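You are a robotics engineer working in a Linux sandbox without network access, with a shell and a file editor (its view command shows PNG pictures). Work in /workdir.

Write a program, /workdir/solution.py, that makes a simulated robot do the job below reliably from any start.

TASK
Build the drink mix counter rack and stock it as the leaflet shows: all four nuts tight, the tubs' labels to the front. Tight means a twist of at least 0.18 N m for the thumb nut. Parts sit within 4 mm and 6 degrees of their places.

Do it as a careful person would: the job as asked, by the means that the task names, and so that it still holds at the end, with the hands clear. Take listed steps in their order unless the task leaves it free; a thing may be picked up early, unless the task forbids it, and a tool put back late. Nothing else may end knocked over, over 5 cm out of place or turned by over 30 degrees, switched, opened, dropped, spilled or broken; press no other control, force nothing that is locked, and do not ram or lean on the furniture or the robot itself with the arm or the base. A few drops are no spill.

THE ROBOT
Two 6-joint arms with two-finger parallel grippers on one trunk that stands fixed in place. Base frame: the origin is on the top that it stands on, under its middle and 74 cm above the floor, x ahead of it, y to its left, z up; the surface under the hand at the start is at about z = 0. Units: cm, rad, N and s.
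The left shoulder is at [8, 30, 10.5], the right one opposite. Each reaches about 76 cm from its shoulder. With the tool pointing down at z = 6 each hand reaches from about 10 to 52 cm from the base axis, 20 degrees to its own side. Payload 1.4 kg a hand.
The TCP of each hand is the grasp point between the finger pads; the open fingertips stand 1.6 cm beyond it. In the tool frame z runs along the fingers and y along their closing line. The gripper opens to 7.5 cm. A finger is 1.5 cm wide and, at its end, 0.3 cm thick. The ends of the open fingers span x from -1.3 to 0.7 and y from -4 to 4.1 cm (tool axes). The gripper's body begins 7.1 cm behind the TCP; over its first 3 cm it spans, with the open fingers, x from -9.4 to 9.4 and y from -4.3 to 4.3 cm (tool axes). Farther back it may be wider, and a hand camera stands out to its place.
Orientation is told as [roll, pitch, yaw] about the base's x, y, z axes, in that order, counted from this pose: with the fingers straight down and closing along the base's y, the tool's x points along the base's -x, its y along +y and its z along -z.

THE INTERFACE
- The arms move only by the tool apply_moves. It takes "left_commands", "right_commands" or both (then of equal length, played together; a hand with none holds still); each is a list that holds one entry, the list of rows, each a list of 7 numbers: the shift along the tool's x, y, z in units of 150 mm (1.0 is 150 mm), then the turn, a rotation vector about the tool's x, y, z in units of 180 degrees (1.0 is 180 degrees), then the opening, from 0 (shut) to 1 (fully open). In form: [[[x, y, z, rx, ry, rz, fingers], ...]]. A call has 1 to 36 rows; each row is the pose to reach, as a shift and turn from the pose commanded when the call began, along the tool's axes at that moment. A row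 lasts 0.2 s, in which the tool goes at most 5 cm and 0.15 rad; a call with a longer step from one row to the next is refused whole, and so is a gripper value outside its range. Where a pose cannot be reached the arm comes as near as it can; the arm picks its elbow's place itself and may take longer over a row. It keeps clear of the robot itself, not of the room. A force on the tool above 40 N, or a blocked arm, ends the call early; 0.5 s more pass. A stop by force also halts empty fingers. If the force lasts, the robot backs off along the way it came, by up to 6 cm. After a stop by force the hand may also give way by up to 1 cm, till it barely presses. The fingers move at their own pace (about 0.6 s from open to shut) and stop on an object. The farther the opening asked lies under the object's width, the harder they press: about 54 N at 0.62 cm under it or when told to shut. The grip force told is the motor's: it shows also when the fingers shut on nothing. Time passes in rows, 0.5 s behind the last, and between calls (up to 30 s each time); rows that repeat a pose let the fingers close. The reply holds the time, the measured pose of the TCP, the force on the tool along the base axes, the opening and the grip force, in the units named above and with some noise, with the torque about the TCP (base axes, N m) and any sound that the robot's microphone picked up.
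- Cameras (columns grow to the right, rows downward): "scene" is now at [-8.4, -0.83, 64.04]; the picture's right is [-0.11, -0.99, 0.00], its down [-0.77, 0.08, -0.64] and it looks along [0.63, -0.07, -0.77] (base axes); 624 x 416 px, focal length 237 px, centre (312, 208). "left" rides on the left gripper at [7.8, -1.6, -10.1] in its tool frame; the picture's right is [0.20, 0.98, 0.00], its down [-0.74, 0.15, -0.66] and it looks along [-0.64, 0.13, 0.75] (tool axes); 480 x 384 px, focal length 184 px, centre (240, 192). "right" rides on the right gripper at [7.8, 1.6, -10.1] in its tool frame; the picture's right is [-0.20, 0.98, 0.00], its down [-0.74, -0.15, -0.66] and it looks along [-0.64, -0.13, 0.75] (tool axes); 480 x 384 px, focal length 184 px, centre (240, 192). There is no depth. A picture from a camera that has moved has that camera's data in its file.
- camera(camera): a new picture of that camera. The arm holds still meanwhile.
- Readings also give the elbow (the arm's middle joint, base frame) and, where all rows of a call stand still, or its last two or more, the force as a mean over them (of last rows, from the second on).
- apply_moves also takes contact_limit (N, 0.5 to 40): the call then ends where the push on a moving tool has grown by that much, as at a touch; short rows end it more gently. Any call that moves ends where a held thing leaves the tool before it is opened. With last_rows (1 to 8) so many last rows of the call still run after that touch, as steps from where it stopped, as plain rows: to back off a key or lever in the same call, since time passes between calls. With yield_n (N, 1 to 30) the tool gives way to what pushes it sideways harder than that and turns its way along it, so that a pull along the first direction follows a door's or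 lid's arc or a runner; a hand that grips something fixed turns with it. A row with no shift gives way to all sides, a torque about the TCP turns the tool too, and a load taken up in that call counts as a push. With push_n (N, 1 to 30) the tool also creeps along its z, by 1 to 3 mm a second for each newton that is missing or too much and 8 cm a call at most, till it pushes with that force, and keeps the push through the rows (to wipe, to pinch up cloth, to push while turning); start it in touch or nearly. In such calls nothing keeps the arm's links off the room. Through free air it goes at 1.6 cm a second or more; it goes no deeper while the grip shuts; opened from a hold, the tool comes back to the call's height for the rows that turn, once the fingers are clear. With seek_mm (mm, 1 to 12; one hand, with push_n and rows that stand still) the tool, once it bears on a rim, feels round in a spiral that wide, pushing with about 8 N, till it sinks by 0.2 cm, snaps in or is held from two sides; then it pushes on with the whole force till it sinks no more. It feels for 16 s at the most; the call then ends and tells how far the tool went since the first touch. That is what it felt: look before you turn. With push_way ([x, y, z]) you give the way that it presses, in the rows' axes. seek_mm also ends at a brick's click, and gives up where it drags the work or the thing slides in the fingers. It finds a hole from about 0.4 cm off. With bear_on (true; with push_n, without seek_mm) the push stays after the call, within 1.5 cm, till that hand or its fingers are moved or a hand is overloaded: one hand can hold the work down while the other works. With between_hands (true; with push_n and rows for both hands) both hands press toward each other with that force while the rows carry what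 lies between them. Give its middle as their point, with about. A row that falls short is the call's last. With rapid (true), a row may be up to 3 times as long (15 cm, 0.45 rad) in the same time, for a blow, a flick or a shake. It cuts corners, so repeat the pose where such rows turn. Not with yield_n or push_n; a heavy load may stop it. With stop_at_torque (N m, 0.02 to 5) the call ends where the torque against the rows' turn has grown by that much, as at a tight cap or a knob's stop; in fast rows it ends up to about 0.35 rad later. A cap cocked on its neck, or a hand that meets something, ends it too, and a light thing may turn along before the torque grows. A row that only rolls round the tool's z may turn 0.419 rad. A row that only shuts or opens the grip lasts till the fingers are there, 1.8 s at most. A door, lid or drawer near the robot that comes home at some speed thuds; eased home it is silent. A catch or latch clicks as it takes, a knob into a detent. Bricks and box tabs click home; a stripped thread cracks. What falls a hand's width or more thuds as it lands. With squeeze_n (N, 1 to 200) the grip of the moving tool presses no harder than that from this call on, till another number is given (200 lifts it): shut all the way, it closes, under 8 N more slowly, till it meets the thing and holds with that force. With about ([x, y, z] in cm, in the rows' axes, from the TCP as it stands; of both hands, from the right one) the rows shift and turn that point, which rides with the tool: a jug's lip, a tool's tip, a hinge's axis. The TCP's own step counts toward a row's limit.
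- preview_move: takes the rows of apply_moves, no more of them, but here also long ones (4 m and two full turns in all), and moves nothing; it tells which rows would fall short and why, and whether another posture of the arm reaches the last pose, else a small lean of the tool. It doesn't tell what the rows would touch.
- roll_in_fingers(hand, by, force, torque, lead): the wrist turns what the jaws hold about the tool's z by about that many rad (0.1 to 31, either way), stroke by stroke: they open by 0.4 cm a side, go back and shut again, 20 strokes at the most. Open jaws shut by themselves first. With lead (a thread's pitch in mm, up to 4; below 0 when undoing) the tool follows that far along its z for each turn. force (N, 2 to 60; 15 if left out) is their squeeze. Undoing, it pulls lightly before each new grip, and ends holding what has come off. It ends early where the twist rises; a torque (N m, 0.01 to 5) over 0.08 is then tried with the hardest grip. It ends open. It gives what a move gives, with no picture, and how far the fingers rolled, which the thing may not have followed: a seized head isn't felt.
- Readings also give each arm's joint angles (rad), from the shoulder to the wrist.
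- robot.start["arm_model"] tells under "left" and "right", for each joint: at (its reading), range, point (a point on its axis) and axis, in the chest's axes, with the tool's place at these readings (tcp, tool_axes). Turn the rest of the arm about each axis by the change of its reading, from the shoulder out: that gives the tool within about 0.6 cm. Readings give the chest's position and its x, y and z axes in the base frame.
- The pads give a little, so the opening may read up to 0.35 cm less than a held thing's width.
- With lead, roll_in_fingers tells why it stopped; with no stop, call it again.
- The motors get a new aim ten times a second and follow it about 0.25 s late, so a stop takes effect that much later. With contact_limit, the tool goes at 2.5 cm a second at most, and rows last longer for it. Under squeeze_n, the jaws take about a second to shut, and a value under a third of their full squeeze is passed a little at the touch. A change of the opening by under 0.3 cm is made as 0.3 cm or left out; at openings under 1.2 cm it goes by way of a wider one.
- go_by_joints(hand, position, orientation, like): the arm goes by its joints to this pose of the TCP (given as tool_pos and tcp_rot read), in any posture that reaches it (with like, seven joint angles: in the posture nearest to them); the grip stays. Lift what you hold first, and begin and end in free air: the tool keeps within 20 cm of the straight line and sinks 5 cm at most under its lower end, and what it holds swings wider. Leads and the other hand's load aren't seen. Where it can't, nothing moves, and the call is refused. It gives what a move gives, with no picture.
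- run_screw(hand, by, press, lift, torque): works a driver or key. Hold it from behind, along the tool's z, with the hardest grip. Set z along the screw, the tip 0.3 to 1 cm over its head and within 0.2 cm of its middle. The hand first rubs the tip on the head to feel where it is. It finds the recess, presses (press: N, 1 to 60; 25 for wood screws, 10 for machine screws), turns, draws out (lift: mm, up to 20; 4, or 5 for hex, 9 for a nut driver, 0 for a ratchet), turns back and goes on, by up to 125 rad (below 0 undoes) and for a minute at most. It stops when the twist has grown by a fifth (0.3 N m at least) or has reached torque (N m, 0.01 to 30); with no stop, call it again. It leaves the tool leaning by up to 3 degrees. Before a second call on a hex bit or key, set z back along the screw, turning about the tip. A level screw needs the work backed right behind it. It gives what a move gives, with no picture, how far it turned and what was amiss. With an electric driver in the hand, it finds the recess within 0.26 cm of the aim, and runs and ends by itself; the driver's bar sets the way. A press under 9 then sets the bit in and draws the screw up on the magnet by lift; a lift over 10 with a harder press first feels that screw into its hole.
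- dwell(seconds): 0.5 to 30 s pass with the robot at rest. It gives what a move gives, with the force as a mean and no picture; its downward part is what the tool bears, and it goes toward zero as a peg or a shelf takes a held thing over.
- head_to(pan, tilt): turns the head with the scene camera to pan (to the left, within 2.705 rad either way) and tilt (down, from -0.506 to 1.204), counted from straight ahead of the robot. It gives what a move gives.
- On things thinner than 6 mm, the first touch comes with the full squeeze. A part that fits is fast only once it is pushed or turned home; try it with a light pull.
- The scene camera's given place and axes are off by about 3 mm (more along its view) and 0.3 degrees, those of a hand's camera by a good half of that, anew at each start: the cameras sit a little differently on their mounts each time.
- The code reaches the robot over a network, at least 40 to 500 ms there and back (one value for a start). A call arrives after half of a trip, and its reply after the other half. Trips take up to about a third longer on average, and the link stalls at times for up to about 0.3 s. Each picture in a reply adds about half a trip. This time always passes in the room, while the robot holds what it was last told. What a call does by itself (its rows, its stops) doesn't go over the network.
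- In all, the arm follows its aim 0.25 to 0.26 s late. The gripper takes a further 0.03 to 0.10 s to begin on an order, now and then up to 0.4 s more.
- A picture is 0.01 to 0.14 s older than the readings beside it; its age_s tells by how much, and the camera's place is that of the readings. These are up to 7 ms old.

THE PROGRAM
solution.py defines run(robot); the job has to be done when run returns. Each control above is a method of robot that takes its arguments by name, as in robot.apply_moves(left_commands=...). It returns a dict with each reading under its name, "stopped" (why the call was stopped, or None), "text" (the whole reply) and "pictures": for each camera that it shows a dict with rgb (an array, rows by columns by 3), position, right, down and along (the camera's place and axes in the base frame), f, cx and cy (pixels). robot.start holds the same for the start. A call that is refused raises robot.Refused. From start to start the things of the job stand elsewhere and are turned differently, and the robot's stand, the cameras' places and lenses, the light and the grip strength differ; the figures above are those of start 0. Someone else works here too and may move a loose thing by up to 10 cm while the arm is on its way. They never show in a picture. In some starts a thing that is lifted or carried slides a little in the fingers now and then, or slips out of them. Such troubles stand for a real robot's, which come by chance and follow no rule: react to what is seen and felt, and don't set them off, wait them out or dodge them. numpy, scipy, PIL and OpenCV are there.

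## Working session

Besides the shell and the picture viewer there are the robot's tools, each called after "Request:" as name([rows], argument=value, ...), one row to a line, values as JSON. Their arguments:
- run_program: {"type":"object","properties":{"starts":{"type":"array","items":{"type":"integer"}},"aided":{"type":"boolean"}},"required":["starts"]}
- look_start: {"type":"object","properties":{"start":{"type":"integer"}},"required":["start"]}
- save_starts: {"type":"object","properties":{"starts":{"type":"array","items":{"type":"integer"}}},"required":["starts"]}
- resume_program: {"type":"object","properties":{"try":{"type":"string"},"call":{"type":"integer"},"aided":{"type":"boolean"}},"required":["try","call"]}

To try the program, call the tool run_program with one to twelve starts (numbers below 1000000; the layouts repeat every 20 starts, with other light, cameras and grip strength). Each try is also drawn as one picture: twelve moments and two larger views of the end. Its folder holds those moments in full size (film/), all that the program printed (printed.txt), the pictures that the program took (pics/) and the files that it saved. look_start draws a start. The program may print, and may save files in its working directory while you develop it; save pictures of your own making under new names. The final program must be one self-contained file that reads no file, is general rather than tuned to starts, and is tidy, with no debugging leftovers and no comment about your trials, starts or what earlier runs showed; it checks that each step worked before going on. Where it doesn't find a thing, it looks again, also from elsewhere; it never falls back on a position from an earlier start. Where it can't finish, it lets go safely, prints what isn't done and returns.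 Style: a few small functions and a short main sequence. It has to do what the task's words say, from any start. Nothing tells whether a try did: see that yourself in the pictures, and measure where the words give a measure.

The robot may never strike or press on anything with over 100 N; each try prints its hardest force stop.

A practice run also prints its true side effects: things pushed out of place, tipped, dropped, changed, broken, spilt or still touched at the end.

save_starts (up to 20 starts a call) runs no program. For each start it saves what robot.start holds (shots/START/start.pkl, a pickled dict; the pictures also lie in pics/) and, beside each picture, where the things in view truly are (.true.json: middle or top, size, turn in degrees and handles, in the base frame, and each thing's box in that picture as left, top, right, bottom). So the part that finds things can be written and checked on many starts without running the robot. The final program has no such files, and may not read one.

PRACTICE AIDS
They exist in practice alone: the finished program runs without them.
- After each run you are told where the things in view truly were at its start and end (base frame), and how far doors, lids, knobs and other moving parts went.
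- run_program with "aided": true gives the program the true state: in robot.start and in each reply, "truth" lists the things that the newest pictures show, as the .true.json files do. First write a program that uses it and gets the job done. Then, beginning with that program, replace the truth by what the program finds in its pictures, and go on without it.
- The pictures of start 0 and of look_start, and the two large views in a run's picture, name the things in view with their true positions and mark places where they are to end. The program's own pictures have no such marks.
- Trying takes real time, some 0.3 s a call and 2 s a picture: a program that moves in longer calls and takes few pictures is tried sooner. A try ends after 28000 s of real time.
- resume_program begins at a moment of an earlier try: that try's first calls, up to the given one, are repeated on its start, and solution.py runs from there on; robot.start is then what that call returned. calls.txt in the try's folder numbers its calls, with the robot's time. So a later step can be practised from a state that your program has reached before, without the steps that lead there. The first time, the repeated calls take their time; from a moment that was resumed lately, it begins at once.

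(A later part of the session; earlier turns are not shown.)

View /workdir/runs/038_start105/film.png

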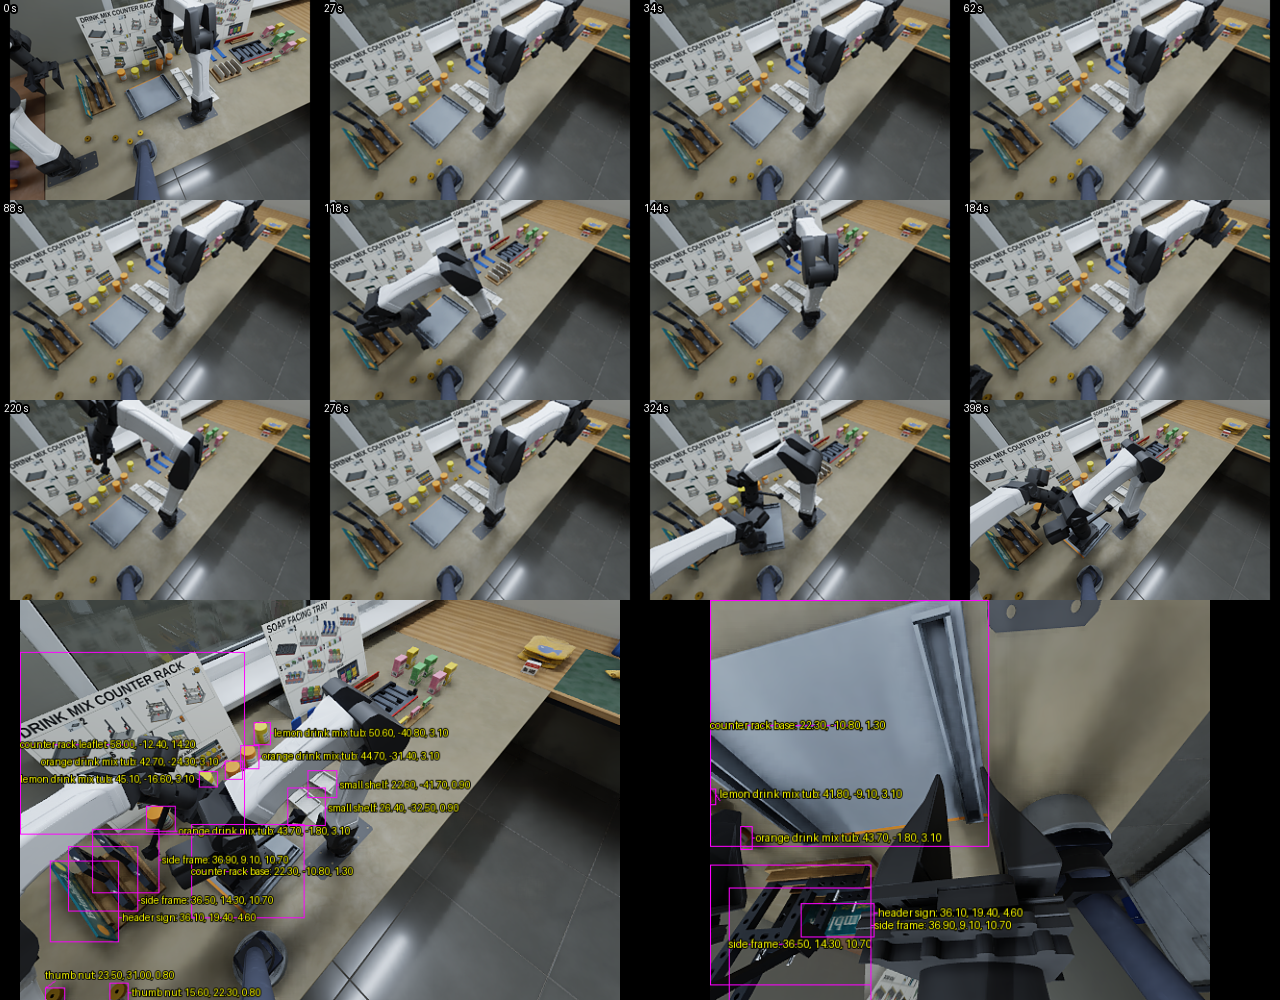

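```bash
cd /workdir && wc -l src/*.py dev/*.py && cat tools/build.sh tools/ed.py tools/ld.py tools/lg.sh && cat dev/dev.py dev/x9.py
```

```text
   231 src/a_shapes.py
   356 src/b_belief.py
   322 src/c_arm.py
   231 src/d_world.py
   187 src/e_find.py
   302 src/f_handle.py
   170 src/g_steps.py
   175 src/h_build.py
   113 src/i_nuts.py
    66 src/j_tubs.py
    40 src/k_main.py
   146 dev/dev.py
    15 dev/x1.py
    16 dev/x2.py
    12 dev/x3.py
    14 dev/x4.py
    45 dev/x5.py
    15 dev/x6.py
    23 dev/x7.py
    15 dev/x8.py
    52 dev/x9.py
  2546 total
#!/bin/bash
# build.sh [dev files...] -> solution.py
cd /workdir
cat src/[a-z]_*.py "$@" > solution.py
cp solution.py tools/sol.py
def sub(path, old, new):
    path = path if '/' in path else __import__('glob').glob(f'/workdir/src/{path}_*.py')[0]
    s = open(path).read()
    assert s.count(old) == 1, (path, s.count(old), old[:70])
    open(path, 'w').write(s.replace(old, new))
def cut(path, first, last, new):
    """Replaces from `first` up to (not including) `last` (None: the end)."""
    path = path if '/' in path else __import__('glob').glob(f'/workdir/src/{path}_*.py')[0]
    s = open(path).read()
    assert s.count(first) == 1, (path, s.count(first), first[:70])
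    i = s.index(first); j = s.index(last, i + 1) if last else len(s)
    open(path, 'w').write(s[:i] + new + s[j:])
import sys,pickle,time,glob
exec(open('/workdir/tools/sol.py').read())
def load(path):
    class R: start={};Refused=Exception
    return restore(R,path)
#!/bin/bash
# lg.sh run [grep -v pattern]
cut -c1-400 /workdir/runs/$1*/dev.txt | sed 's/base\[.*//; s/array//g; s/, */ /g; s/  */ /g' | grep -v "${2:-ZZZ}" | cut -c1-${W:-200}


# ================================================================ DEV
import time, pickle, os
KINDS = {"counter rack base": "base", "side frame": "frame", "header sign": "sign", "small shelf": "shelf",
         "thumb nut": "nut", "lemon drink mix tub": "tub", "orange drink mix tub": "tub", "frame holder": "holder"}
np.set_printoptions(precision=2, suppress=True, linewidth=170)


def truth_list(truth):
    out = []
    for e in truth:
        k = KINDS.get(e["name"])
        if k:
            c = np.array(e["centre"], float)
            T = planar(c[0], c[1], e["yaw"] * DEG, c[2] - e["size"][2] / 2)
            out.append((k, e["name"].split()[0] if k == "tub" else None, T, e))
    return out


def overlay(view, seen, name, scale=2, gamma=0.7):
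    im = cv2.resize((255 * (view.rgb[:, :, ::-1] / 255.) ** gamma).astype(np.uint8), None, fx=scale, fy=scale, interpolation=cv2.INTER_CUBIC)
    for t, s in seen.items():
        s.update()
        col = (0, 255, 0) if s.fits else (0, 0, 255)
        for p, d in zip(s.pixels, s.tangents):
            a, b = ((p + 0.5 + k * d * 0.6) * scale - 0.5 for k in (-1, 1))
            cv2.line(im, tuple(np.rint(a * 16).astype(int)), tuple(np.rint(b * 16).astype(int)), col, 1, cv2.LINE_AA, 4)
    cs, _ = cv2.findContours(np.uint8(~view.free), cv2.RETR_LIST, cv2.CHAIN_APPROX_SIMPLE)
    cv2.polylines(im, [c * scale for c in cs], True, (255, 0, 255), 1)
    cv2.imwrite(name, im)
    return im


import sys, types, traceback
_mod = sys.modules.setdefault("soldev", types.ModuleType("soldev"))
for _c in (World, Belief, Thing, Head, Arm, Lens, Shape):
    _c.__module__ = "soldev"; setattr(_mod, _c.__name__, _c)
LOG = open("dev.txt", "w") if os.path.basename(os.getcwd())[:1].isdigit() else open(os.devnull, "w")
STATE = dict(calls=0, pics=0, world=None, t=0, truth=None)


def log(*a):
    print(f"[{STATE['calls']} {STATE['t']:.0f}s]", *a, file=LOG, flush=True)


class Spy:
    def __init__(self, robot):
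        self._r, self.start, self.Refused = robot, robot.start, robot.Refused

    def __getattr__(self, name):
        if name.startswith("_"): raise AttributeError(name)
        def call(**k):
            r = getattr(self._r, name)(**k)
            STATE["calls"] += 1
            STATE["t"] = r.get("t", STATE["t"])
            if r.get("truth"): STATE["truth"] = r["truth"]
            side = "left" if "left_commands" in k or k.get("hand") == "left" else "right"
            opts = {a: b for a, b in k.items() if "commands" not in a}
            if "out of reach" in r.get("text", "") or r.get("stopped") or name == "roll_in_fingers" or "push_n" in k or "sound" in r.get("text", "").lower():
                log("  CALL", name, opts, r.get("stopped"), r.get(side + "_ft_force"), r.get(side + "_torque"), r.get(side + "_finger_gap"),
                    {a: b for a, b in r.items() if not a.startswith(("left", "right", "chest", "head", "truth", "text", "pictures", "stopped", "taken")) and a != "t"})
                if "out of reach" in r.get("text", "") or r.get("stopped") or name == "roll_in_fingers" or "seek_mm" in k:
                    log("  TEXT", " | ".join(l for l in r.get("text", "").split("\n") if not l.startswith(("left_", "right_", "chest", "head", "t:", "right joints", "left joints", "stops so")) or "reach" in l)[:700])
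            return r
        return call


def errors(world, things):
    """Estimate minus truth, against the base where there is one."""
    if not STATE["truth"]: return ""
    TL, out = truth_list(STATE["truth"]), []
    for t in things:
        c = [(norm(np.array(e["centre"]) - carry(t.pose(), (0, 0, e["size"][2] / 2))), i) for i, (k, fl, T, e) in enumerate(TL) if k == t.kind]
        if c:
            e = TL[min(c)[1]][3]
            d = carry(t.pose(), (0, 0, e["size"][2] / 2)) - e["centre"]
            out.append(f"{t.kind}{d} y{wrap(yaw_of(t.pose()) - e['yaw'] * DEG) / DEG:.0f} t{lean_of(t.pose()) / DEG:.1f}/{e.get('tilt')}")
    return " ".join(out)


_study = World.study
def study(self, view, wanted=()):
    c0 = view.owner.camera_pose()
    seen = _study(self, view, wanted)
    e = to_twist(inv(c0) @ view.owner.camera_pose())
    STATE["pics"] += 1
    overlay(view, seen, f"o{STATE['pics']:03d}.jpg")
    pickle.dump(dict(rgb=view.rgb, cam=view.owner.camera_pose(), f=view.focal, c=view.centre, free=view.free, truth=STATE["truth"],
                     things=[(t.kind, t.flavour, t.pose(), t.placed) for t in self.things]), open(f"r{STATE['pics']:03d}.pkl", "wb")) if STATE.get("rec") else 0
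    tot = sum(s.count for s in seen.values()) or 1
    log(f"  o{STATE['pics']} {view.owner.side} d{norm(e[:3]):.2f},{norm(e[3:]) / DEG:.2f} fit {sum(s.count for s in seen.values() if s.fits)}/{tot}",
        " ".join(f"{t.kind}:{seen[t].count}:{seen[t].quality:.2f}" for t in seen if t in wanted or not seen[t].fits and seen[t].count > 45),
        errors(self, [*wanted, *self.all("base")]) if wanted else "")
    return seen
World.study = study


MOVES = open("moves.txt", "w") if LOG.name == "dev.txt" else LOG
_move = move
def move(aims, **options):
    r = _move(aims, **options)
    for self, rows in aims.items():
        want = self.poses(rows[-1])[0]
        T, k = self.pose(), self.side
        print(f"[{STATE['calls']} {STATE['t']:.0f}s] {k[0]} n{len(rows)} at{T[:3, 3]} tilt{lean_of(T @ DOWN) / DEG:.1f} cmd-meas{want[:3, 3] - T[:3, 3]} dq{np.round((rows[-1] - self.q) / DEG, 1)} F{self.reply[k + '_ft_force']} T{self.reply[k + '_torque']} gap{self.gap}",
              *options.values(), "STOP" if r else "", file=MOVES, flush=True)
    return r


def traced(name):
    f = globals()[name]
    def g(*a, **k):
        log(name, *[x.side if isinstance(x, Arm) else f"{x}@{x.place()}" if isinstance(x, Thing) else x for x in [b for y in a for b in (y[1:3] if isinstance(y, Plan) else [y])] if isinstance(x, (Arm, Thing, str, int))])
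        r = f(*a, **k)
        if isinstance(r, np.ndarray) and r.size < 7 or isinstance(r, (bool, float)): log("  ->", r)
        return r
    g.__name__ = name
    globals()[name] = g


def checkpoint(world, name):
    robot = world.robot
    for o in (world, *world.arms): o.robot = None
    pickle.dump((world, STATE, robot.start["head pan, tilt"]), open(f"state_{name}.pkl", "wb"))
    for o in (world, *world.arms): o.robot = robot
    log("CHECKPOINT", name); print("checkpoint", name, STATE["calls"], STATE["t"])


def restore(robot, path):
    world, state, pan = pickle.load(open(path, "rb"))
    STATE.update(state)
    spy = Spy(robot); spy.start = {**robot.start, "head pan, tilt": pan}
    for o in (world, *world.arms): o.robot = spy
    for t in world.things: t.shape = SHAPES[t.kind]; t.clues = getattr(t, 'clues', 0.0); t.confirmed = getattr(t, 'confirmed', True)
    for a in world.arms: a.friction = getattr(a, 'friction', FRICTION)
    world.fixtures = [(Shape(np.stack([s.low, s.high], 2), s.rounds, spacing=20), T) for s, T in world.fixtures]
    world.fixtures[1:3] = [(ARM_PLATE, T) for _, T in world.fixtures[1:3]]
    if "t" in robot.start and "left_tool_pos" in robot.start:
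        for a in world.arms:
            lead = a.lead; a.read(robot.start); a.lead = lead
    return world


for _n in "close_in let_go move_on_table find_again search drag choose_site calibrate sweep carry_over enter fit_frame fit_shelf set_nut fit_nut look_at inspect fit_sign stock recover".split():
    if _n in globals(): traced(_n)
def twist_test(w, side, level):
    nut, foot = nut_on(w, side, level), stud(w, side, level)[:3, 3]
    ranges = {arm: free_turn(w, arm, nut, foot) for arm in w.arms}
    arm = max(ranges, key=lambda arm: np.ptp(ranges[arm])); low, high = ranges[arm]
    reach(w, arm, *[nut_tool(foot, high, tips) for tips in (3, 2.3)])
    arm.advance(nut_tool(foot, high)); arm.settle(nut_tool(foot, high), 0.2)
    arm.grip(0)
    q0, lead = arm.q.copy(), arm.lead.copy()
    path = arm.line(nut_tool(foot, low), 1, 0.04)
    for k, q in enumerate(path[:30]):
        arm.send([q + lead] * 3)
        log("   twist", k, round((high - yaw_of(arm.poses(q)[0] @ DOWN)) / DEG, 1), round((high - yaw_of(arm.pose() @ DOWN)) / DEG, 1), arm.reply[arm.side + "_torque"], arm.reply[arm.side + "_ft_force"], arm.gap)
        if norm(arm.pose()[:2, 3] - foot[:2]) > 1.0: break
    arm.lead = np.zeros(6)
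    arm.send([arm.q] * 2)
    arm.grip(LOOSE_GAP)
    back_off(w, arm)


def dare(w, step, *a):
    try:
        attempt(w, step, *a)
    except Exception:
        print("FAILED", step.__name__, a); log("FAILED", step.__name__, a)
        traceback.print_exc(file=sys.stdout, limit=-2); checkpoint(w, 'fail')
        STATE["fails"] = STATE.get("fails", 0) + 1
        if STATE["fails"] > 3 or step.__name__ in ("set_base", "fit_frame", "fit_shelf"): raise SystemError


def run(robot):
    w = World(Spy(robot))
    try:
        look_around(w); checkpoint(w, 'look')
        dare(w, set_base); checkpoint(w, 'base')
        for side in (1, -1): dare(w, fit_frame, side)
        for level in STEPS: dare(w, fit_shelf, level)
        checkpoint(w, 'shelves')
        for level in STEPS:
            for side in (1, -1):
                dare(w, fit_nut, side, level)
                if os.getcwd().endswith("0") and level == "lower" and side == -1 and not STATE.get("fails"): twist_test(w, side, level)
        checkpoint(w, 'nuts')
        dare(w, fit_sign); checkpoint(w, 'sign')
        STATE["rec"] = 1
        for level in STOCK:
            for place in (0, 1, -1): dare(w, stock, level, place)
        checkpoint(w, 'tubs')
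        for arm in w.arms: w.park(arm)
    except SystemError:
        pass
    except Exception:
        traceback.print_exc(file=sys.stdout, limit=-3); checkpoint(w, 'fail')
```

```bash
cd /workdir && cat src/a_shapes.py src/b_belief.py
```

```text
"""Builds the drink mix counter rack and stocks it.

Lengths are in cm and angles in rad; a pose is a 4 x 4 matrix, a twist is (shift, turn). One Kalman filter holds
the calibration of arms and cameras and the poses of all parts; every picture updates it by the parts' edges.
"""
import itertools
from typing import NamedTuple

import cv2
import numpy as np
from scipy.ndimage import gaussian_filter1d
from scipy.sparse.csgraph import dijkstra
from scipy.spatial import KDTree
from scipy.spatial.distance import cdist
from scipy.spatial.transform import Rotation

DEG = np.pi / 180
RANDOM = np.random.default_rng(0)
norm = np.linalg.norm


class Trouble(Exception):
    """A step did not work."""


# ---------------------------------------------------------------- poses

def pose(axes=np.eye(3), place=(0, 0, 0)):
    T = np.eye(4)
    T[:3, :3], T[:3, 3] = axes, place
    return T


def shift(x=0, y=0, z=0):
    return pose(place=(x, y, z))


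def turn(x=0, y=0, z=0):
    return pose(Rotation.from_rotvec([x, y, z]).as_matrix())


def planar(x, y, yaw, z=0):
    return shift(x, y, z) @ turn(z=yaw)


def inv(T):
    return pose(T[:3, :3].T, -T[:3, :3].T @ T[:3, 3])


def carry(T, points):
    return np.asarray(points, float) @ T[:3, :3].T + T[:3, 3]


def planar_each(x, y, yaw):
    poses = np.tile(np.eye(4), (len(x), 1, 1))
    poses[:, 0, 3], poses[:, 1, 3] = x, y
    poses[:, :3, :3] = Rotation.from_rotvec(np.outer(yaw, (0, 0, 1))).as_matrix()
    return poses


def carry_each(poses, points):
    return points @ poses[:, :3, :3].transpose(0, 2, 1) + poses[:, None, :3, 3]


def from_twist(v):
    return shift(*v[:3]) @ turn(*v[3:])


def to_twist(T):
    return np.r_[T[:3, 3], Rotation.from_matrix(T[:3, :3]).as_rotvec()]


def between(A, B, part):
    return A @ from_twist(part * to_twist(inv(A) @ B))


def cross_matrix(v):
    return np.cross(np.eye(3), v)


def adjoint(T):
    """Turns a twist in T's axes into one in the outer frame."""
    R = T[:3, :3]
    return np.block([[R, cross_matrix(T[:3, 3]) @ R], [np.zeros((3, 3)), R]])


def yaw_of(T):
    return np.arctan2(T[1, 0], T[0, 0])


def lean_of(T):
    return np.arccos(np.clip(T[2, 2], -1, 1))


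def wrap(angle):
    return (angle + np.pi) % (2 * np.pi) - np.pi


def spread(cm, degrees):
    """Six standard deviations from one or three for the shift and one or three for the turn."""
    return np.r_[np.broadcast_to(cm, 3), np.broadcast_to(degrees, 3) * DEG]


DOWN = pose(np.diag([-1.0, 1, -1]))


def pointing(place, yaw, pitch=0.0, roll=0.0):
    """A tool pose: fingers down, the camera's side away from `yaw`, tips swung toward `yaw` by `pitch`."""
    return shift(*place) @ turn(z=yaw) @ turn(x=roll) @ turn(y=-pitch) @ DOWN


# ---------------------------------------------------------------- the parts' shapes

class Shape:
    """Boxes (x, y, z ranges), upright rounds (x, y, radius, bottom, top) and hole rims (x, y, radius, z)."""

    def __init__(self, boxes=(), rounds=(), rims=(), spacing=1.6):
        boxes = np.array(boxes, float).reshape(-1, 3, 2)
        self.low, self.high = boxes.min(2), boxes.max(2)
        self.rounds, self.round = list(rounds), not len(boxes)
        blocks = [(*(low + high) / 2, *(high - low) / 2, 0) for low, high in zip(self.low, self.high)]
        blocks += [(x, y, (bottom + top) / 2, 0, 0, (top - bottom) / 2, r) for x, y, r, bottom, top in rounds]
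        self.blocks = np.float32(blocks).T[..., None].copy()
        circles = [*rims, *[(x, y, r, z) for x, y, r, *ends in rounds if r > 0.5 for z in ends]]
        pieces = [*self.box_edges(), *[piece for circle in circles for piece in self.circle_edges(*circle)]]
        self.middles, self.halves = np.array(pieces).transpose(1, 0, 2)
        self.points = self.filling(spacing)
        self.centre = (self.middles.min(0) + self.middles.max(0)) / 2
        self.radius = norm(self.middles - self.centre, axis=1).max() + 0.5

    def box_edges(self):
        """Short pieces (middle, half vector) of those box edges that are edges of the whole."""
        for low, high, axis in [(l, h, a) for l, h in zip(self.low, self.high) for a in range(3)]:
            along, u, v = np.roll(np.eye(3), -axis, 0)
            size = high - low
            count = max(1, round(size[axis]))
            half = along * size / count / 2
            around = np.array([[t * half + 0.02 * (i * u + j * v) for i in (-1, 1) for j in (-1, 1)]
                               for t in (-0.7, 0.7)])
            for i, j, k in itertools.product((0, 1), (0, 1), range(count)):
                middle = low + size * (i * u + j * v) + half * (2 * k + 1)
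                probes = (middle + around)[:, :, None]
                filled = ((probes > self.low) & (probes < self.high)).all(3).any(2).sum(1)
                if (filled % 2).all():
                    yield middle, half

    @staticmethod
    def circle_edges(x, y, r, z):
        count = 24 if r > 1 else 12
        for a in np.arange(count) * 2 * np.pi / count:
            yield (x + r * np.cos(a), y + r * np.sin(a), z), np.array([-np.sin(a), np.cos(a), 0]) * r * np.pi / count

    def edges(self, eye):
        """All edge pieces, with the rounds' outlines as they show from the eye."""
        middles, halves = [self.middles], [self.halves]
        for x, y, r, bottom, top in self.rounds:
            away = eye[:2] - (x, y)
            sides = np.arctan2(away[1], away[0]) + np.array([-1, 1]) * np.arccos(min(1, r / norm(away)))
            count = max(2, round(top - bottom + 1))
            heights = bottom + (np.arange(count) + 0.5) / count * (top - bottom)
            middles.append([(x + r * np.cos(a), y + r * np.sin(a), z) for a in sides for z in heights])
            halves.append([(0, 0, (top - bottom) / count / 2)] * (2 * count))
        return np.concatenate(middles), np.concatenate(halves)

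    def hides(self, eye, points, skin=0.015):
        """Which points the shape hides from the eye."""
        rays = points - eye
        rays[abs(rays) < 1e-9] = 1e-9
        a, b = (self.low + skin - eye) / rays[:, None], (self.high - skin - eye) / rays[:, None]
        enter, leave = np.minimum(a, b).max(2), np.maximum(a, b).min(2)
        hidden = ((enter < leave) & (enter < 1) & (leave > 0)).any(1)
        for x, y, r, bottom, top in self.rounds:
            start = eye[:2] - (x, y)
            square, mixed = (rays[:, :2] ** 2).sum(1), rays[:, :2] @ start
            root = np.sqrt(np.maximum(mixed ** 2 - square * (start @ start - (r - 2 * skin) ** 2), 0))
            a, b = (bottom + skin - eye[2]) / rays[:, 2], (top - skin - eye[2]) / rays[:, 2]
            enter = np.maximum((-mixed - root) / square, np.minimum(a, b))
            leave = np.minimum((-mixed + root) / square, np.maximum(a, b))
            hidden |= (enter < leave) & (enter < 1) & (leave > 0)
        return hidden

    def distance(self, points):
        """From each point to the shape; below zero inside."""
        def combined(a, b):
            return np.sqrt(np.maximum(a, 0) ** 2 + np.maximum(b, 0) ** 2) + np.minimum(np.maximum(a, b), 0)

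        x, y, z = abs(np.float32(points.T)[:, None] - self.blocks[:3]) - self.blocks[3:6]
        return combined(combined(x, y) - self.blocks[6], z).min(0)

    def filling(self, spacing):
        """Points that stand for the shape when it is moved among others."""
        grids = [itertools.product(*[np.linspace(a, b, int((b - a) / spacing) + 2) for a, b in zip(low, high)])
                 for low, high in zip(self.low, self.high)]
        points = np.array([*itertools.chain(*grids), *self.middles, *[(x, y, z) for x, y, _, _, z in self.rounds]])
        return points[np.unique(np.round(points / spacing * 1.3), axis=0, return_index=True)[1]]


# The rack's axes: x across it, y from the orange front edge to the back, z up. Origins lie in the bottom faces.
SPAN = 10.7
PLATE, CHANNEL_TOP, CHANNEL_Y = 1.0, 2.6, 0.28
STEPS = {"lower": (-4.8, 3.6), "upper": (2.62, 10.2)}
STUD = 1.7
SLOT_Y, SLOT_BOTTOM, POST_TOP = 7.62, 16.7, 19.4
SHELF_FLOOR, POCKET = 0.4, 5.35
NOTCH, SIGN_HEIGHT = 1.2, 7.2
NUT_HEIGHT, TUB_HEIGHT = 1.5, 6.2
BAR = (-0.59, 0.59)

SHAPES = {
    "base": Shape([[(-12.5, 12.5), (-9.25, 9.75), (0, PLATE)], [(-12.35, 12.35), (-9.75, -9.25), (0, PLATE)]]
                  + [[(x + side * 0.77, x + side * 1.05), (-8.7, 9.25), (0.5, CHANNEL_TOP)]
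                     for x in (-SPAN, SPAN) for side in (-1, 1)]
                  + [[(x - 1.05, x + 1.05), ends, (0.5, CHANNEL_TOP)]
                     for x in (-SPAN, SPAN) for ends in ((-8.7, -8.4), (8.95, 9.25))]),
    "frame": Shape([[BAR, (-8.5, 8.5), (0, 1.8)], [BAR, (-8.5, 1.12), (0, STEPS["lower"][1])],
                    [BAR, (-0.68, 1.12), (0, STEPS["upper"][1])], [BAR, (-0.68, 8.5), (8.42, STEPS["upper"][1])],
                    [BAR, (6.74, 8.5), (0, SLOT_BOTTOM)], [BAR, (6.74, SLOT_Y - 0.24), (0, POST_TOP)],
                    [BAR, (SLOT_Y + 0.24, 8.5), (0, POST_TOP)]],
                   rounds=[(0, y, 0.27, z, z + STUD) for y, z in STEPS.values()]),
    "shelf": Shape([[(-12.5, 12.5), (-2.8, 2.8), (0, SHELF_FLOOR)]]
                   + [[(-8.46, 8.46), (side * 2.45, side * 2.8), (0, 1.79)] for side in (-1, 1)]
                   + [[(x - 0.14, x + 0.14), (-2.7, 2.7), (0, 1.2)] for x in (-7.95, -2.74, 2.74, 7.95)],
                   rims=[(x, 0, 0.36, SHELF_FLOOR) for x in (-SPAN, SPAN)]),
    "sign": Shape([[(-12.5, 12.5), (-0.19, 0.19), (NOTCH, SIGN_HEIGHT)],
                   [(-9.92, 9.92), (-0.19, 0.19), (0, SIGN_HEIGHT)]]),
    "nut": Shape(rounds=[(0, 0, 1.27, 0.51, NUT_HEIGHT), (0, 0, 0.69, 0, 0.51)], rims=[(0, 0, 0.28, NUT_HEIGHT)]),
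    "tub": Shape(rounds=[(0, 0, 2.02, 0, 4.44), (0, 0, 2.13, 4.44, TUB_HEIGHT)]),
    "holder": Shape([[(-7.05, 7.05), (-9.5, 9.5), (0, 0.9)]]
                    + [[(x + side * gap, x + side * (gap + 0.58)), (-8.35, 8.35), (0, 2.58)]
                       for x, gap in ((-5.22, 0.4), (0, 0.8), (5.22, 0.8)) for side in (-1, 1)]),
}


# ---------------------------------------------------------------- what is known, and how well

class Belief:
    """The filter's covariance. Each member keeps its own mean, and has `slots`, `mean` and `nudge`."""

    def __init__(self):
        self.cov = np.zeros((0, 0))
        self.members = []

    def join(self, member, sigma):
        first = len(self.cov)
        self.cov = np.pad(self.cov, (0, len(sigma)))
        self.members.append(member)
        slots = np.arange(first, len(self.cov))
        self.loosen(slots, sigma)
        return slots

    def loosen(self, slots, sigma, keep=1.0):
        self.cov[slots] *= np.reshape(keep, (-1, 1))
        self.cov[:, slots] *= keep
        self.cov[slots, slots] += np.square(sigma)

    def means(self):
        return [member.mean for member in self.members]

    def set_means(self, means, change=None):
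        for member, mean in zip(self.members, means):
            member.mean = mean
            if change is not None:
                member.nudge(change[member.slots])

    def measure(self, H, surprise, sigma):
        gain = self.cov @ H.T @ np.linalg.inv(H @ self.cov @ H.T + np.diag(np.square(sigma)))
        self.set_means(self.means(), gain @ surprise)
        self.shrink(gain @ H @ self.cov)

    def shrink(self, amount):
        self.cov -= (amount + amount.T) / 2


class Thing:
    """A part, whose pose is kept in its parent's frame: the table's (None), a hand's or another part's."""

    def __init__(self, belief, kind, local, play, parent=None, flavour=None):
        self.belief, self.kind, self.flavour, self.parent = belief, kind, flavour, parent
        self.shape, self.mean, self.play = SHAPES[kind], local, play
        self.slots = belief.join(self, play)
        self.placed, self.missing, self.confirmed, self.clues = False, True, False, 0.0

    def __str__(self):
        return f"{self.flavour} {self.kind}" if self.flavour else self.kind

    @property
    def lost(self):
        return self.missing or isinstance(self.parent, Thing) and self.parent.lost

    def nudge(self, change):
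        if change.any():
            self.mean = self.mean @ from_twist(change)

    def pose(self):
        return self.parent.pose() @ self.mean if self.parent else self.mean

    def place(self):
        return self.pose()[:3, 3]

    def jacobian(self):
        J = self.parent.jacobian() if self.parent else np.zeros((6, len(self.belief.cov)))
        J[:, self.slots] += adjoint(self.pose())
        return J

    def relative_jacobian(self, other):
        """How this part's twist against another member, in its own axes, hangs on the filter's state."""
        return adjoint(inv(self.pose())) @ (self.jacobian() - (other.jacobian() if other else 0))

    def doubt(self):
        """How unsure its place in its parent is, in cm."""
        variances = np.diag(self.belief.cov)[self.slots]
        return np.sqrt(variances[:3].sum() + variances[3:].sum() * self.shape.radius ** 2 * (not self.shape.round))

    def rides_on(self, other):
        return self is other or isinstance(self.parent, Thing) and self.parent.rides_on(other) or self.parent is other

    def attach(self, parent):
        change = np.eye(len(self.belief.cov))
        change[self.slots] = self.relative_jacobian(parent)
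        self.belief.cov = change @ self.belief.cov @ change.T
        self.mean = inv(parent.pose()) @ self.pose() if parent else self.pose()
        self.parent = parent

    def clasp(self, arm, grasp, play):
        """The fingers have shut on it, which centres it between them and squares its flat faces."""
        self.attach(arm)
        self.play = play
        self.loosen(play)
        H = np.zeros((6, len(self.belief.cov)))
        H[:, self.slots] = adjoint(inv(grasp))
        rows = [1] if self.shape.round else [1, 3, 5]
        self.belief.measure(H[rows], -to_twist(self.mean @ grasp)[rows], spread(0.05, 0.5)[rows])

    def loosen(self, sigma):
        """It may have moved: about the fingers' pads if it is held, else about its own origin."""
        root = (adjoint(inv(self.mean)) if isinstance(self.parent, Arm) else np.eye(6)) * sigma
        self.belief.cov[np.ix_(self.slots, self.slots)] += root @ root.T

    def put(self, parent, local, sigma):
        """Forgets where it was."""
        self.parent, self.mean = parent, local
        self.belief.loosen(self.slots, sigma, keep=0.0)

    def pin(self, local, sigma):
        """Tells the filter where it must lie; a sigma may be huge where nothing is known."""
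        H = np.zeros((6, len(self.belief.cov)))
        H[:, self.slots] = np.eye(6)
        self.belief.measure(H, to_twist(inv(self.mean) @ local), sigma)


class Head:
    """The scene camera, a little off its given pose."""
    side = "scene"

    def __init__(self, belief):
        self.belief, self.mean, self.given = belief, np.zeros(6), np.eye(4)
        self.slots = belief.join(self, spread((0.3, 0.3, 0.5), 0.3))

    def nudge(self, change):
        self.mean = self.mean + change

    def view(self, picture):
        self.given = given_pose(picture)
        return View(picture, self)

    def camera_pose(self):
        return self.given @ from_twist(self.mean)

    def camera_jacobian(self):
        J = np.zeros((6, len(self.belief.cov)))
        J[:, self.slots] = adjoint(self.camera_pose())
        return J


# ---------------------------------------------------------------- pictures

FITS = 0.55


def given_pose(picture):
    axes = Rotation.from_matrix(np.array([picture["right"], picture["down"], picture["along"]]).T)
    return pose(axes.as_matrix(), picture["position"])


class Lens:
    def __init__(self, picture):
        self.focal = picture["f"]
        self.centre = np.array([picture["cx"], picture["cy"]]) - 0.5
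        self.height, self.width = picture["rgb"].shape[:2]

    def project(self, points):
        return points[..., :2] / np.maximum(points[..., 2:], 0.5) * self.focal + self.centre

    def rays(self, pixels):
        pixels = np.atleast_2d(pixels)
        return np.c_[(pixels - self.centre) / self.focal, np.ones(len(pixels))]

    def index(self, pixels):
        whole = np.rint(pixels).astype(int)
        return np.clip(whole[..., 1], 0, self.height - 1), np.clip(whole[..., 0], 0, self.width - 1)

    def open_part(self, hulls=()):
        """A mask of the picture without its border and without the hulls (points in the camera's frame)."""
        mask = np.zeros((self.height, self.width), np.uint8)
        for hull in hulls:
            cv2.fillConvexPoly(mask, cv2.convexHull(np.rint(self.project(hull)).astype(np.int32)), 1)
        mask = cv2.dilate(mask, np.ones((7, 7)))
        mask[:3] = mask[-3:] = mask[:, :3] = mask[:, -3:] = 1
        return mask == 0


class View(Lens):
    """A picture, ready for looking up edges."""
    BINS = 12

    def __init__(self, picture, owner, hulls=()):
        super().__init__(picture)
        self.owner, self.free, self.rgb = owner, self.open_part(hulls), picture["rgb"]
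        self.smooth = cv2.GaussianBlur(self.rgb.astype(np.float32), (0, 0), 0.6)
        gain = 19 / (cv2.GaussianBlur(self.smooth.mean(2), (0, 0), 4)[..., None] + 50)
        self.slope_x, self.slope_y = cv2.Sobel(self.smooth, -1, 1, 0) * gain, cv2.Sobel(self.smooth, -1, 0, 1) * gain
        self.edge_maps = None

    def edge_distance(self, pixels, tangents):
        """How far each pixel lies from an edge that runs along its tangent."""
        if self.edge_maps is None:
            x, y = self.slope_x, self.slope_y
            xx, xy, yy = (cv2.GaussianBlur((a * b).mean(2), (0, 0), 0.7) for a, b in ((x, x), (x, y), (y, y)))
            angle, size = np.arctan2(2 * xy, xx - yy) / 2, 10 * np.sqrt(np.hypot(xx - yy, 2 * xy))
            edges = cv2.Canny((size * np.cos(angle)).astype(np.int16), (size * np.sin(angle)).astype(np.int16),
                              30, 60, L2gradient=True) > 0
            alike = [edges & self.free & (abs(np.sin(angle - k * np.pi / self.BINS)) < 0.25) for k in range(self.BINS)]
            self.edge_maps = np.array([cv2.distanceTransform(np.uint8(~e), cv2.DIST_L2, 3) for e in alike])
        bins = np.rint(np.arctan2(tangents[..., 0], -tangents[..., 1]) * self.BINS / np.pi).astype(int) % self.BINS
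        return self.edge_maps[(bins, *self.index(pixels))]

    def mismatch(self, pixels, tangents, cap):
        """From 0 to 1: how badly each set of edge pieces (the last axis) fits the picture."""
        cost = np.minimum(self.edge_distance(pixels, tangents) / cap, 1)
        return np.where(self.free[self.index(pixels)], cost, 0.65).mean(-1)

    def nearest_edges(self, pixels, tangents, reach):
        """For each edge piece: its normal, the way along that to an edge of the picture, and a weight."""
        normals = np.c_[-tangents[:, 1], tangents[:, 0]] / norm(tangents, axis=1)[:, None]
        steps = np.arange(-reach - 0.5, reach + 0.6, 0.5)
        probes = (pixels[:, None, None] + steps[:, None, None] * normals[:, None, None]
                  + np.array([[-0.75], [-0.25], [0.25], [0.75]]) * tangents[:, None, None])
        probes = probes.astype(np.float32).reshape(len(pixels), -1, 2)
        slope = sum(cv2.remap(part, probes, None, cv2.INTER_CUBIC) * normals[:, k, None, None]
                    for k, part in enumerate((self.slope_x, self.slope_y)))
        size = np.sqrt((slope.reshape(len(pixels), -1, 4, 3).mean(2) ** 2).mean(2))
        before, at, after = size[:, :-2], size[:, 1:-1], size[:, 2:]
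        merit = (at > before) * (at >= after) * (at > 2.5) * at / (at + 12) * np.exp(-1.5 * (steps[1:-1] / reach) ** 2)
        best = np.arange(len(pixels)), merit.argmax(1)
        found = merit[best] > 0
        bend = np.minimum(before[best] - 2 * at[best] + after[best], -1e-6)
        way = steps[best[1] + 1] + 0.25 * (before[best] - after[best]) / bend
        return normals, way * found, found * at[best] / (at[best] + 8)


def hidden(eye, points, solids, balls):
    """Which points lie behind one of the solids (shape, pose) or balls (x, y, z, radius)."""
    rays = points - eye
    length = norm(rays, axis=1)
    centres = np.r_[balls[:, :3], np.reshape([carry(T, shape.centre) for shape, T in solids], (-1, 3))] - eye
    radii = np.r_[balls[:, 3], [shape.radius for shape, _ in solids]]
    along = np.clip(rays @ centres.T / length[:, None], 0, length[:, None])
    pierced = (centres ** 2).sum(1) - 2 * along * (rays @ centres.T) / length[:, None] + along ** 2 < radii ** 2
    result = pierced[:, :len(balls)].any(1)
    for (shape, T), near in zip(solids, pierced[:, len(balls):].T):
        near = near & ~result
        if near.any():
            result[near] = shape.hides(carry(inv(T), eye), carry(inv(T), points[near]))
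    return result


class Sighting:
    """The edge pieces of one part that a view should show."""

    def __init__(self, view, thing, solids, balls):
        self.view, self.thing = view, thing
        T, eye = thing.pose(), view.owner.camera_pose()[:3, 3]
        self.middles, self.halves = thing.shape.edges(carry(inv(T), eye))
        self.update()
        shown = view.free[view.index(self.pixels)] & (self.points[:, 2] > 3) & (norm(self.tangents, axis=1) > 0.4)
        if shown.any():
            shown[shown] = ~hidden(eye, carry(T, self.middles[shown]), solids, balls)
        self.middles, self.halves, self.count = self.middles[shown], self.halves[shown], shown.sum()
        self.update()
        self.quality, self.fits = 0.0, False

    def update(self):
        """Projects the pieces, and finds how their pixels go with a twist of the part."""
        M = inv(self.view.owner.camera_pose()) @ self.thing.pose()
        self.points = carry(M, self.middles)
        self.pixels = self.view.project(self.points)
        self.tangents = self.view.project(carry(M, self.middles + self.halves)) - self.pixels
        depth = np.maximum(self.points[:, 2], 0.5)[:, None, None]
        by_shift = (M[:2, :3] - self.points[:, :2, None] / depth * M[2, :3]) * self.view.focal / depth
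        self.flow = np.concatenate([by_shift, np.cross(self.middles[:, None], by_shift)], axis=2)

    def by_state(self):
        return adjoint(inv(self.thing.pose())) @ (self.thing.jacobian() - self.view.owner.camera_jacobian())

    def plain(self):
        """Whether enough of the part shows, and near enough, to tell where it has gone."""
        return self.count > 0.3 * len(self.thing.shape.middles) and norm(self.points, axis=1).mean() < 45

    def slop(self):
        """The error that all pieces share, however many there are."""
        cm = 0.005 + 0.25 * norm(self.points, axis=1).mean() / self.view.focal
        return spread(cm, cm / self.thing.shape.radius / DEG)

    def doubt(self):
        """The expected error of the projection, in pixels."""
        H = self.by_state()
        return np.sqrt(np.einsum("nij,jk,nik->n", self.flow, H @ self.thing.belief.cov @ H.T, self.flow).mean())


def anneal(cost, samples, sigma, cap, rounds=7, crowd=1500):
    """Narrows the samples down to the one of least cost(samples, cap); cap is in pixels and shrinks."""
    for k in range(rounds):
        best = samples[np.argsort(cost(samples, max(2.5, cap * 0.72 ** k)))[:crowd // 40]]
        noise = RANDOM.normal(size=(crowd, len(sigma))) * sigma * 0.35 * 0.66 ** k
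        samples = np.r_[best, best[RANDOM.integers(len(best), size=crowd)] + noise]
    return best[0]


def coarse_fit(belief, sightings):
    """The likely change of state that lays the sightings best on the picture's edges."""
    view, H = sightings[0].view, np.vstack([s.by_state() for s in sightings])
    values, vectors = np.linalg.eigh(H @ belief.cov @ H.T)
    useful = values > 1e-10
    root = vectors[:, useful] * np.sqrt(values[useful])
    flow = np.concatenate([s.flow @ root[6 * k:6 * k + 6] for k, s in enumerate(sightings)])
    some = RANDOM.permutation(len(flow))[:160]
    pixels, tangents = (np.concatenate([getattr(s, name) for s in sightings])[some] for name in ("pixels", "tangents"))
    left, sizes, right = np.linalg.svd(flow[some].reshape(-1, root.shape[1]), full_matrices=False)
    modes = (left * sizes)[:, :7].T

    def cost(z, cap):
        return view.mismatch(pixels + (z @ modes).reshape(len(z), -1, 2), tangents, cap) + 0.003 * (z ** 2).sum(1)

    sigma = np.ones(len(modes))
    z = anneal(cost, RANDOM.normal(size=(5000, len(modes))) * 1.3, sigma, min(14, 2 + sizes[0] / np.sqrt(len(some))))
    return belief.cov @ H.T @ (vectors[:, useful] / np.sqrt(values[useful])) @ right[:7].T @ z


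def fit(belief, sight, things, needed=FITS):
    """Updates the filter by the edges of these things, if they show where they may be. `sight` makes a Sighting."""
    before, change = belief.means(), np.zeros(len(belief.cov))
    sightings = [s for s in map(sight, things) if s.count >= 10]
    if sightings and np.mean([s.doubt() for s in sightings]) > 1.3:
        change = coarse_fit(belief, sightings)
    for stage, reach in enumerate((3, 3, 2, 2, 1.5, 1.5)):
        belief.set_means(before, change)
        if stage in (0, 3):
            sightings = [s for s in map(sight, things) if s.count >= 10]
        if not sightings:
            break
        for s in sightings:
            s.update()
        H = np.vstack([s.by_state() for s in sightings])
        slop = np.diag(np.concatenate([s.slop() for s in sightings]) ** 2)
        prior, so_far = H @ belief.cov @ H.T + slop, H @ change
        edges = [s.view.nearest_edges(s.pixels, s.tangents, reach) for s in sightings]
        step = np.zeros(len(H))
        for _ in range(4):
            information, pull = np.zeros_like(prior), np.zeros(len(H))
            for k, (s, (normals, way, weight)) in enumerate(zip(sightings, edges)):
                own, J = slice(6 * k, 6 * k + 6), np.einsum("ni,nij->nj", normals, s.flow)
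                miss = way - J @ step[own]
                s.quality = np.mean((weight > 0) & (abs(miss) < 0.8))
                weight = 1.5 * weight / (1 + (miss / (0.3 * reach)) ** 2) * (stage < 3 or s.quality > 0.9 * needed)
                information[own, own], pull[own] = J.T * weight @ J, J.T * weight @ way
            blend = np.linalg.inv(np.eye(len(H)) + information @ prior)
            force = blend @ (pull + information @ so_far)
            step = prior @ force - so_far
        change = belief.cov @ H.T @ force
    if sum(s.count for s in sightings if s.quality >= needed) > 0.4 * sum(s.count for s in sightings):
        belief.set_means(before, change)
        belief.shrink(belief.cov @ H.T @ blend @ information @ H @ belief.cov)
        for s in sightings:
            s.fits = s.quality >= needed
    else:
        belief.set_means(before)
    return {s.thing: s for s in sightings}
```

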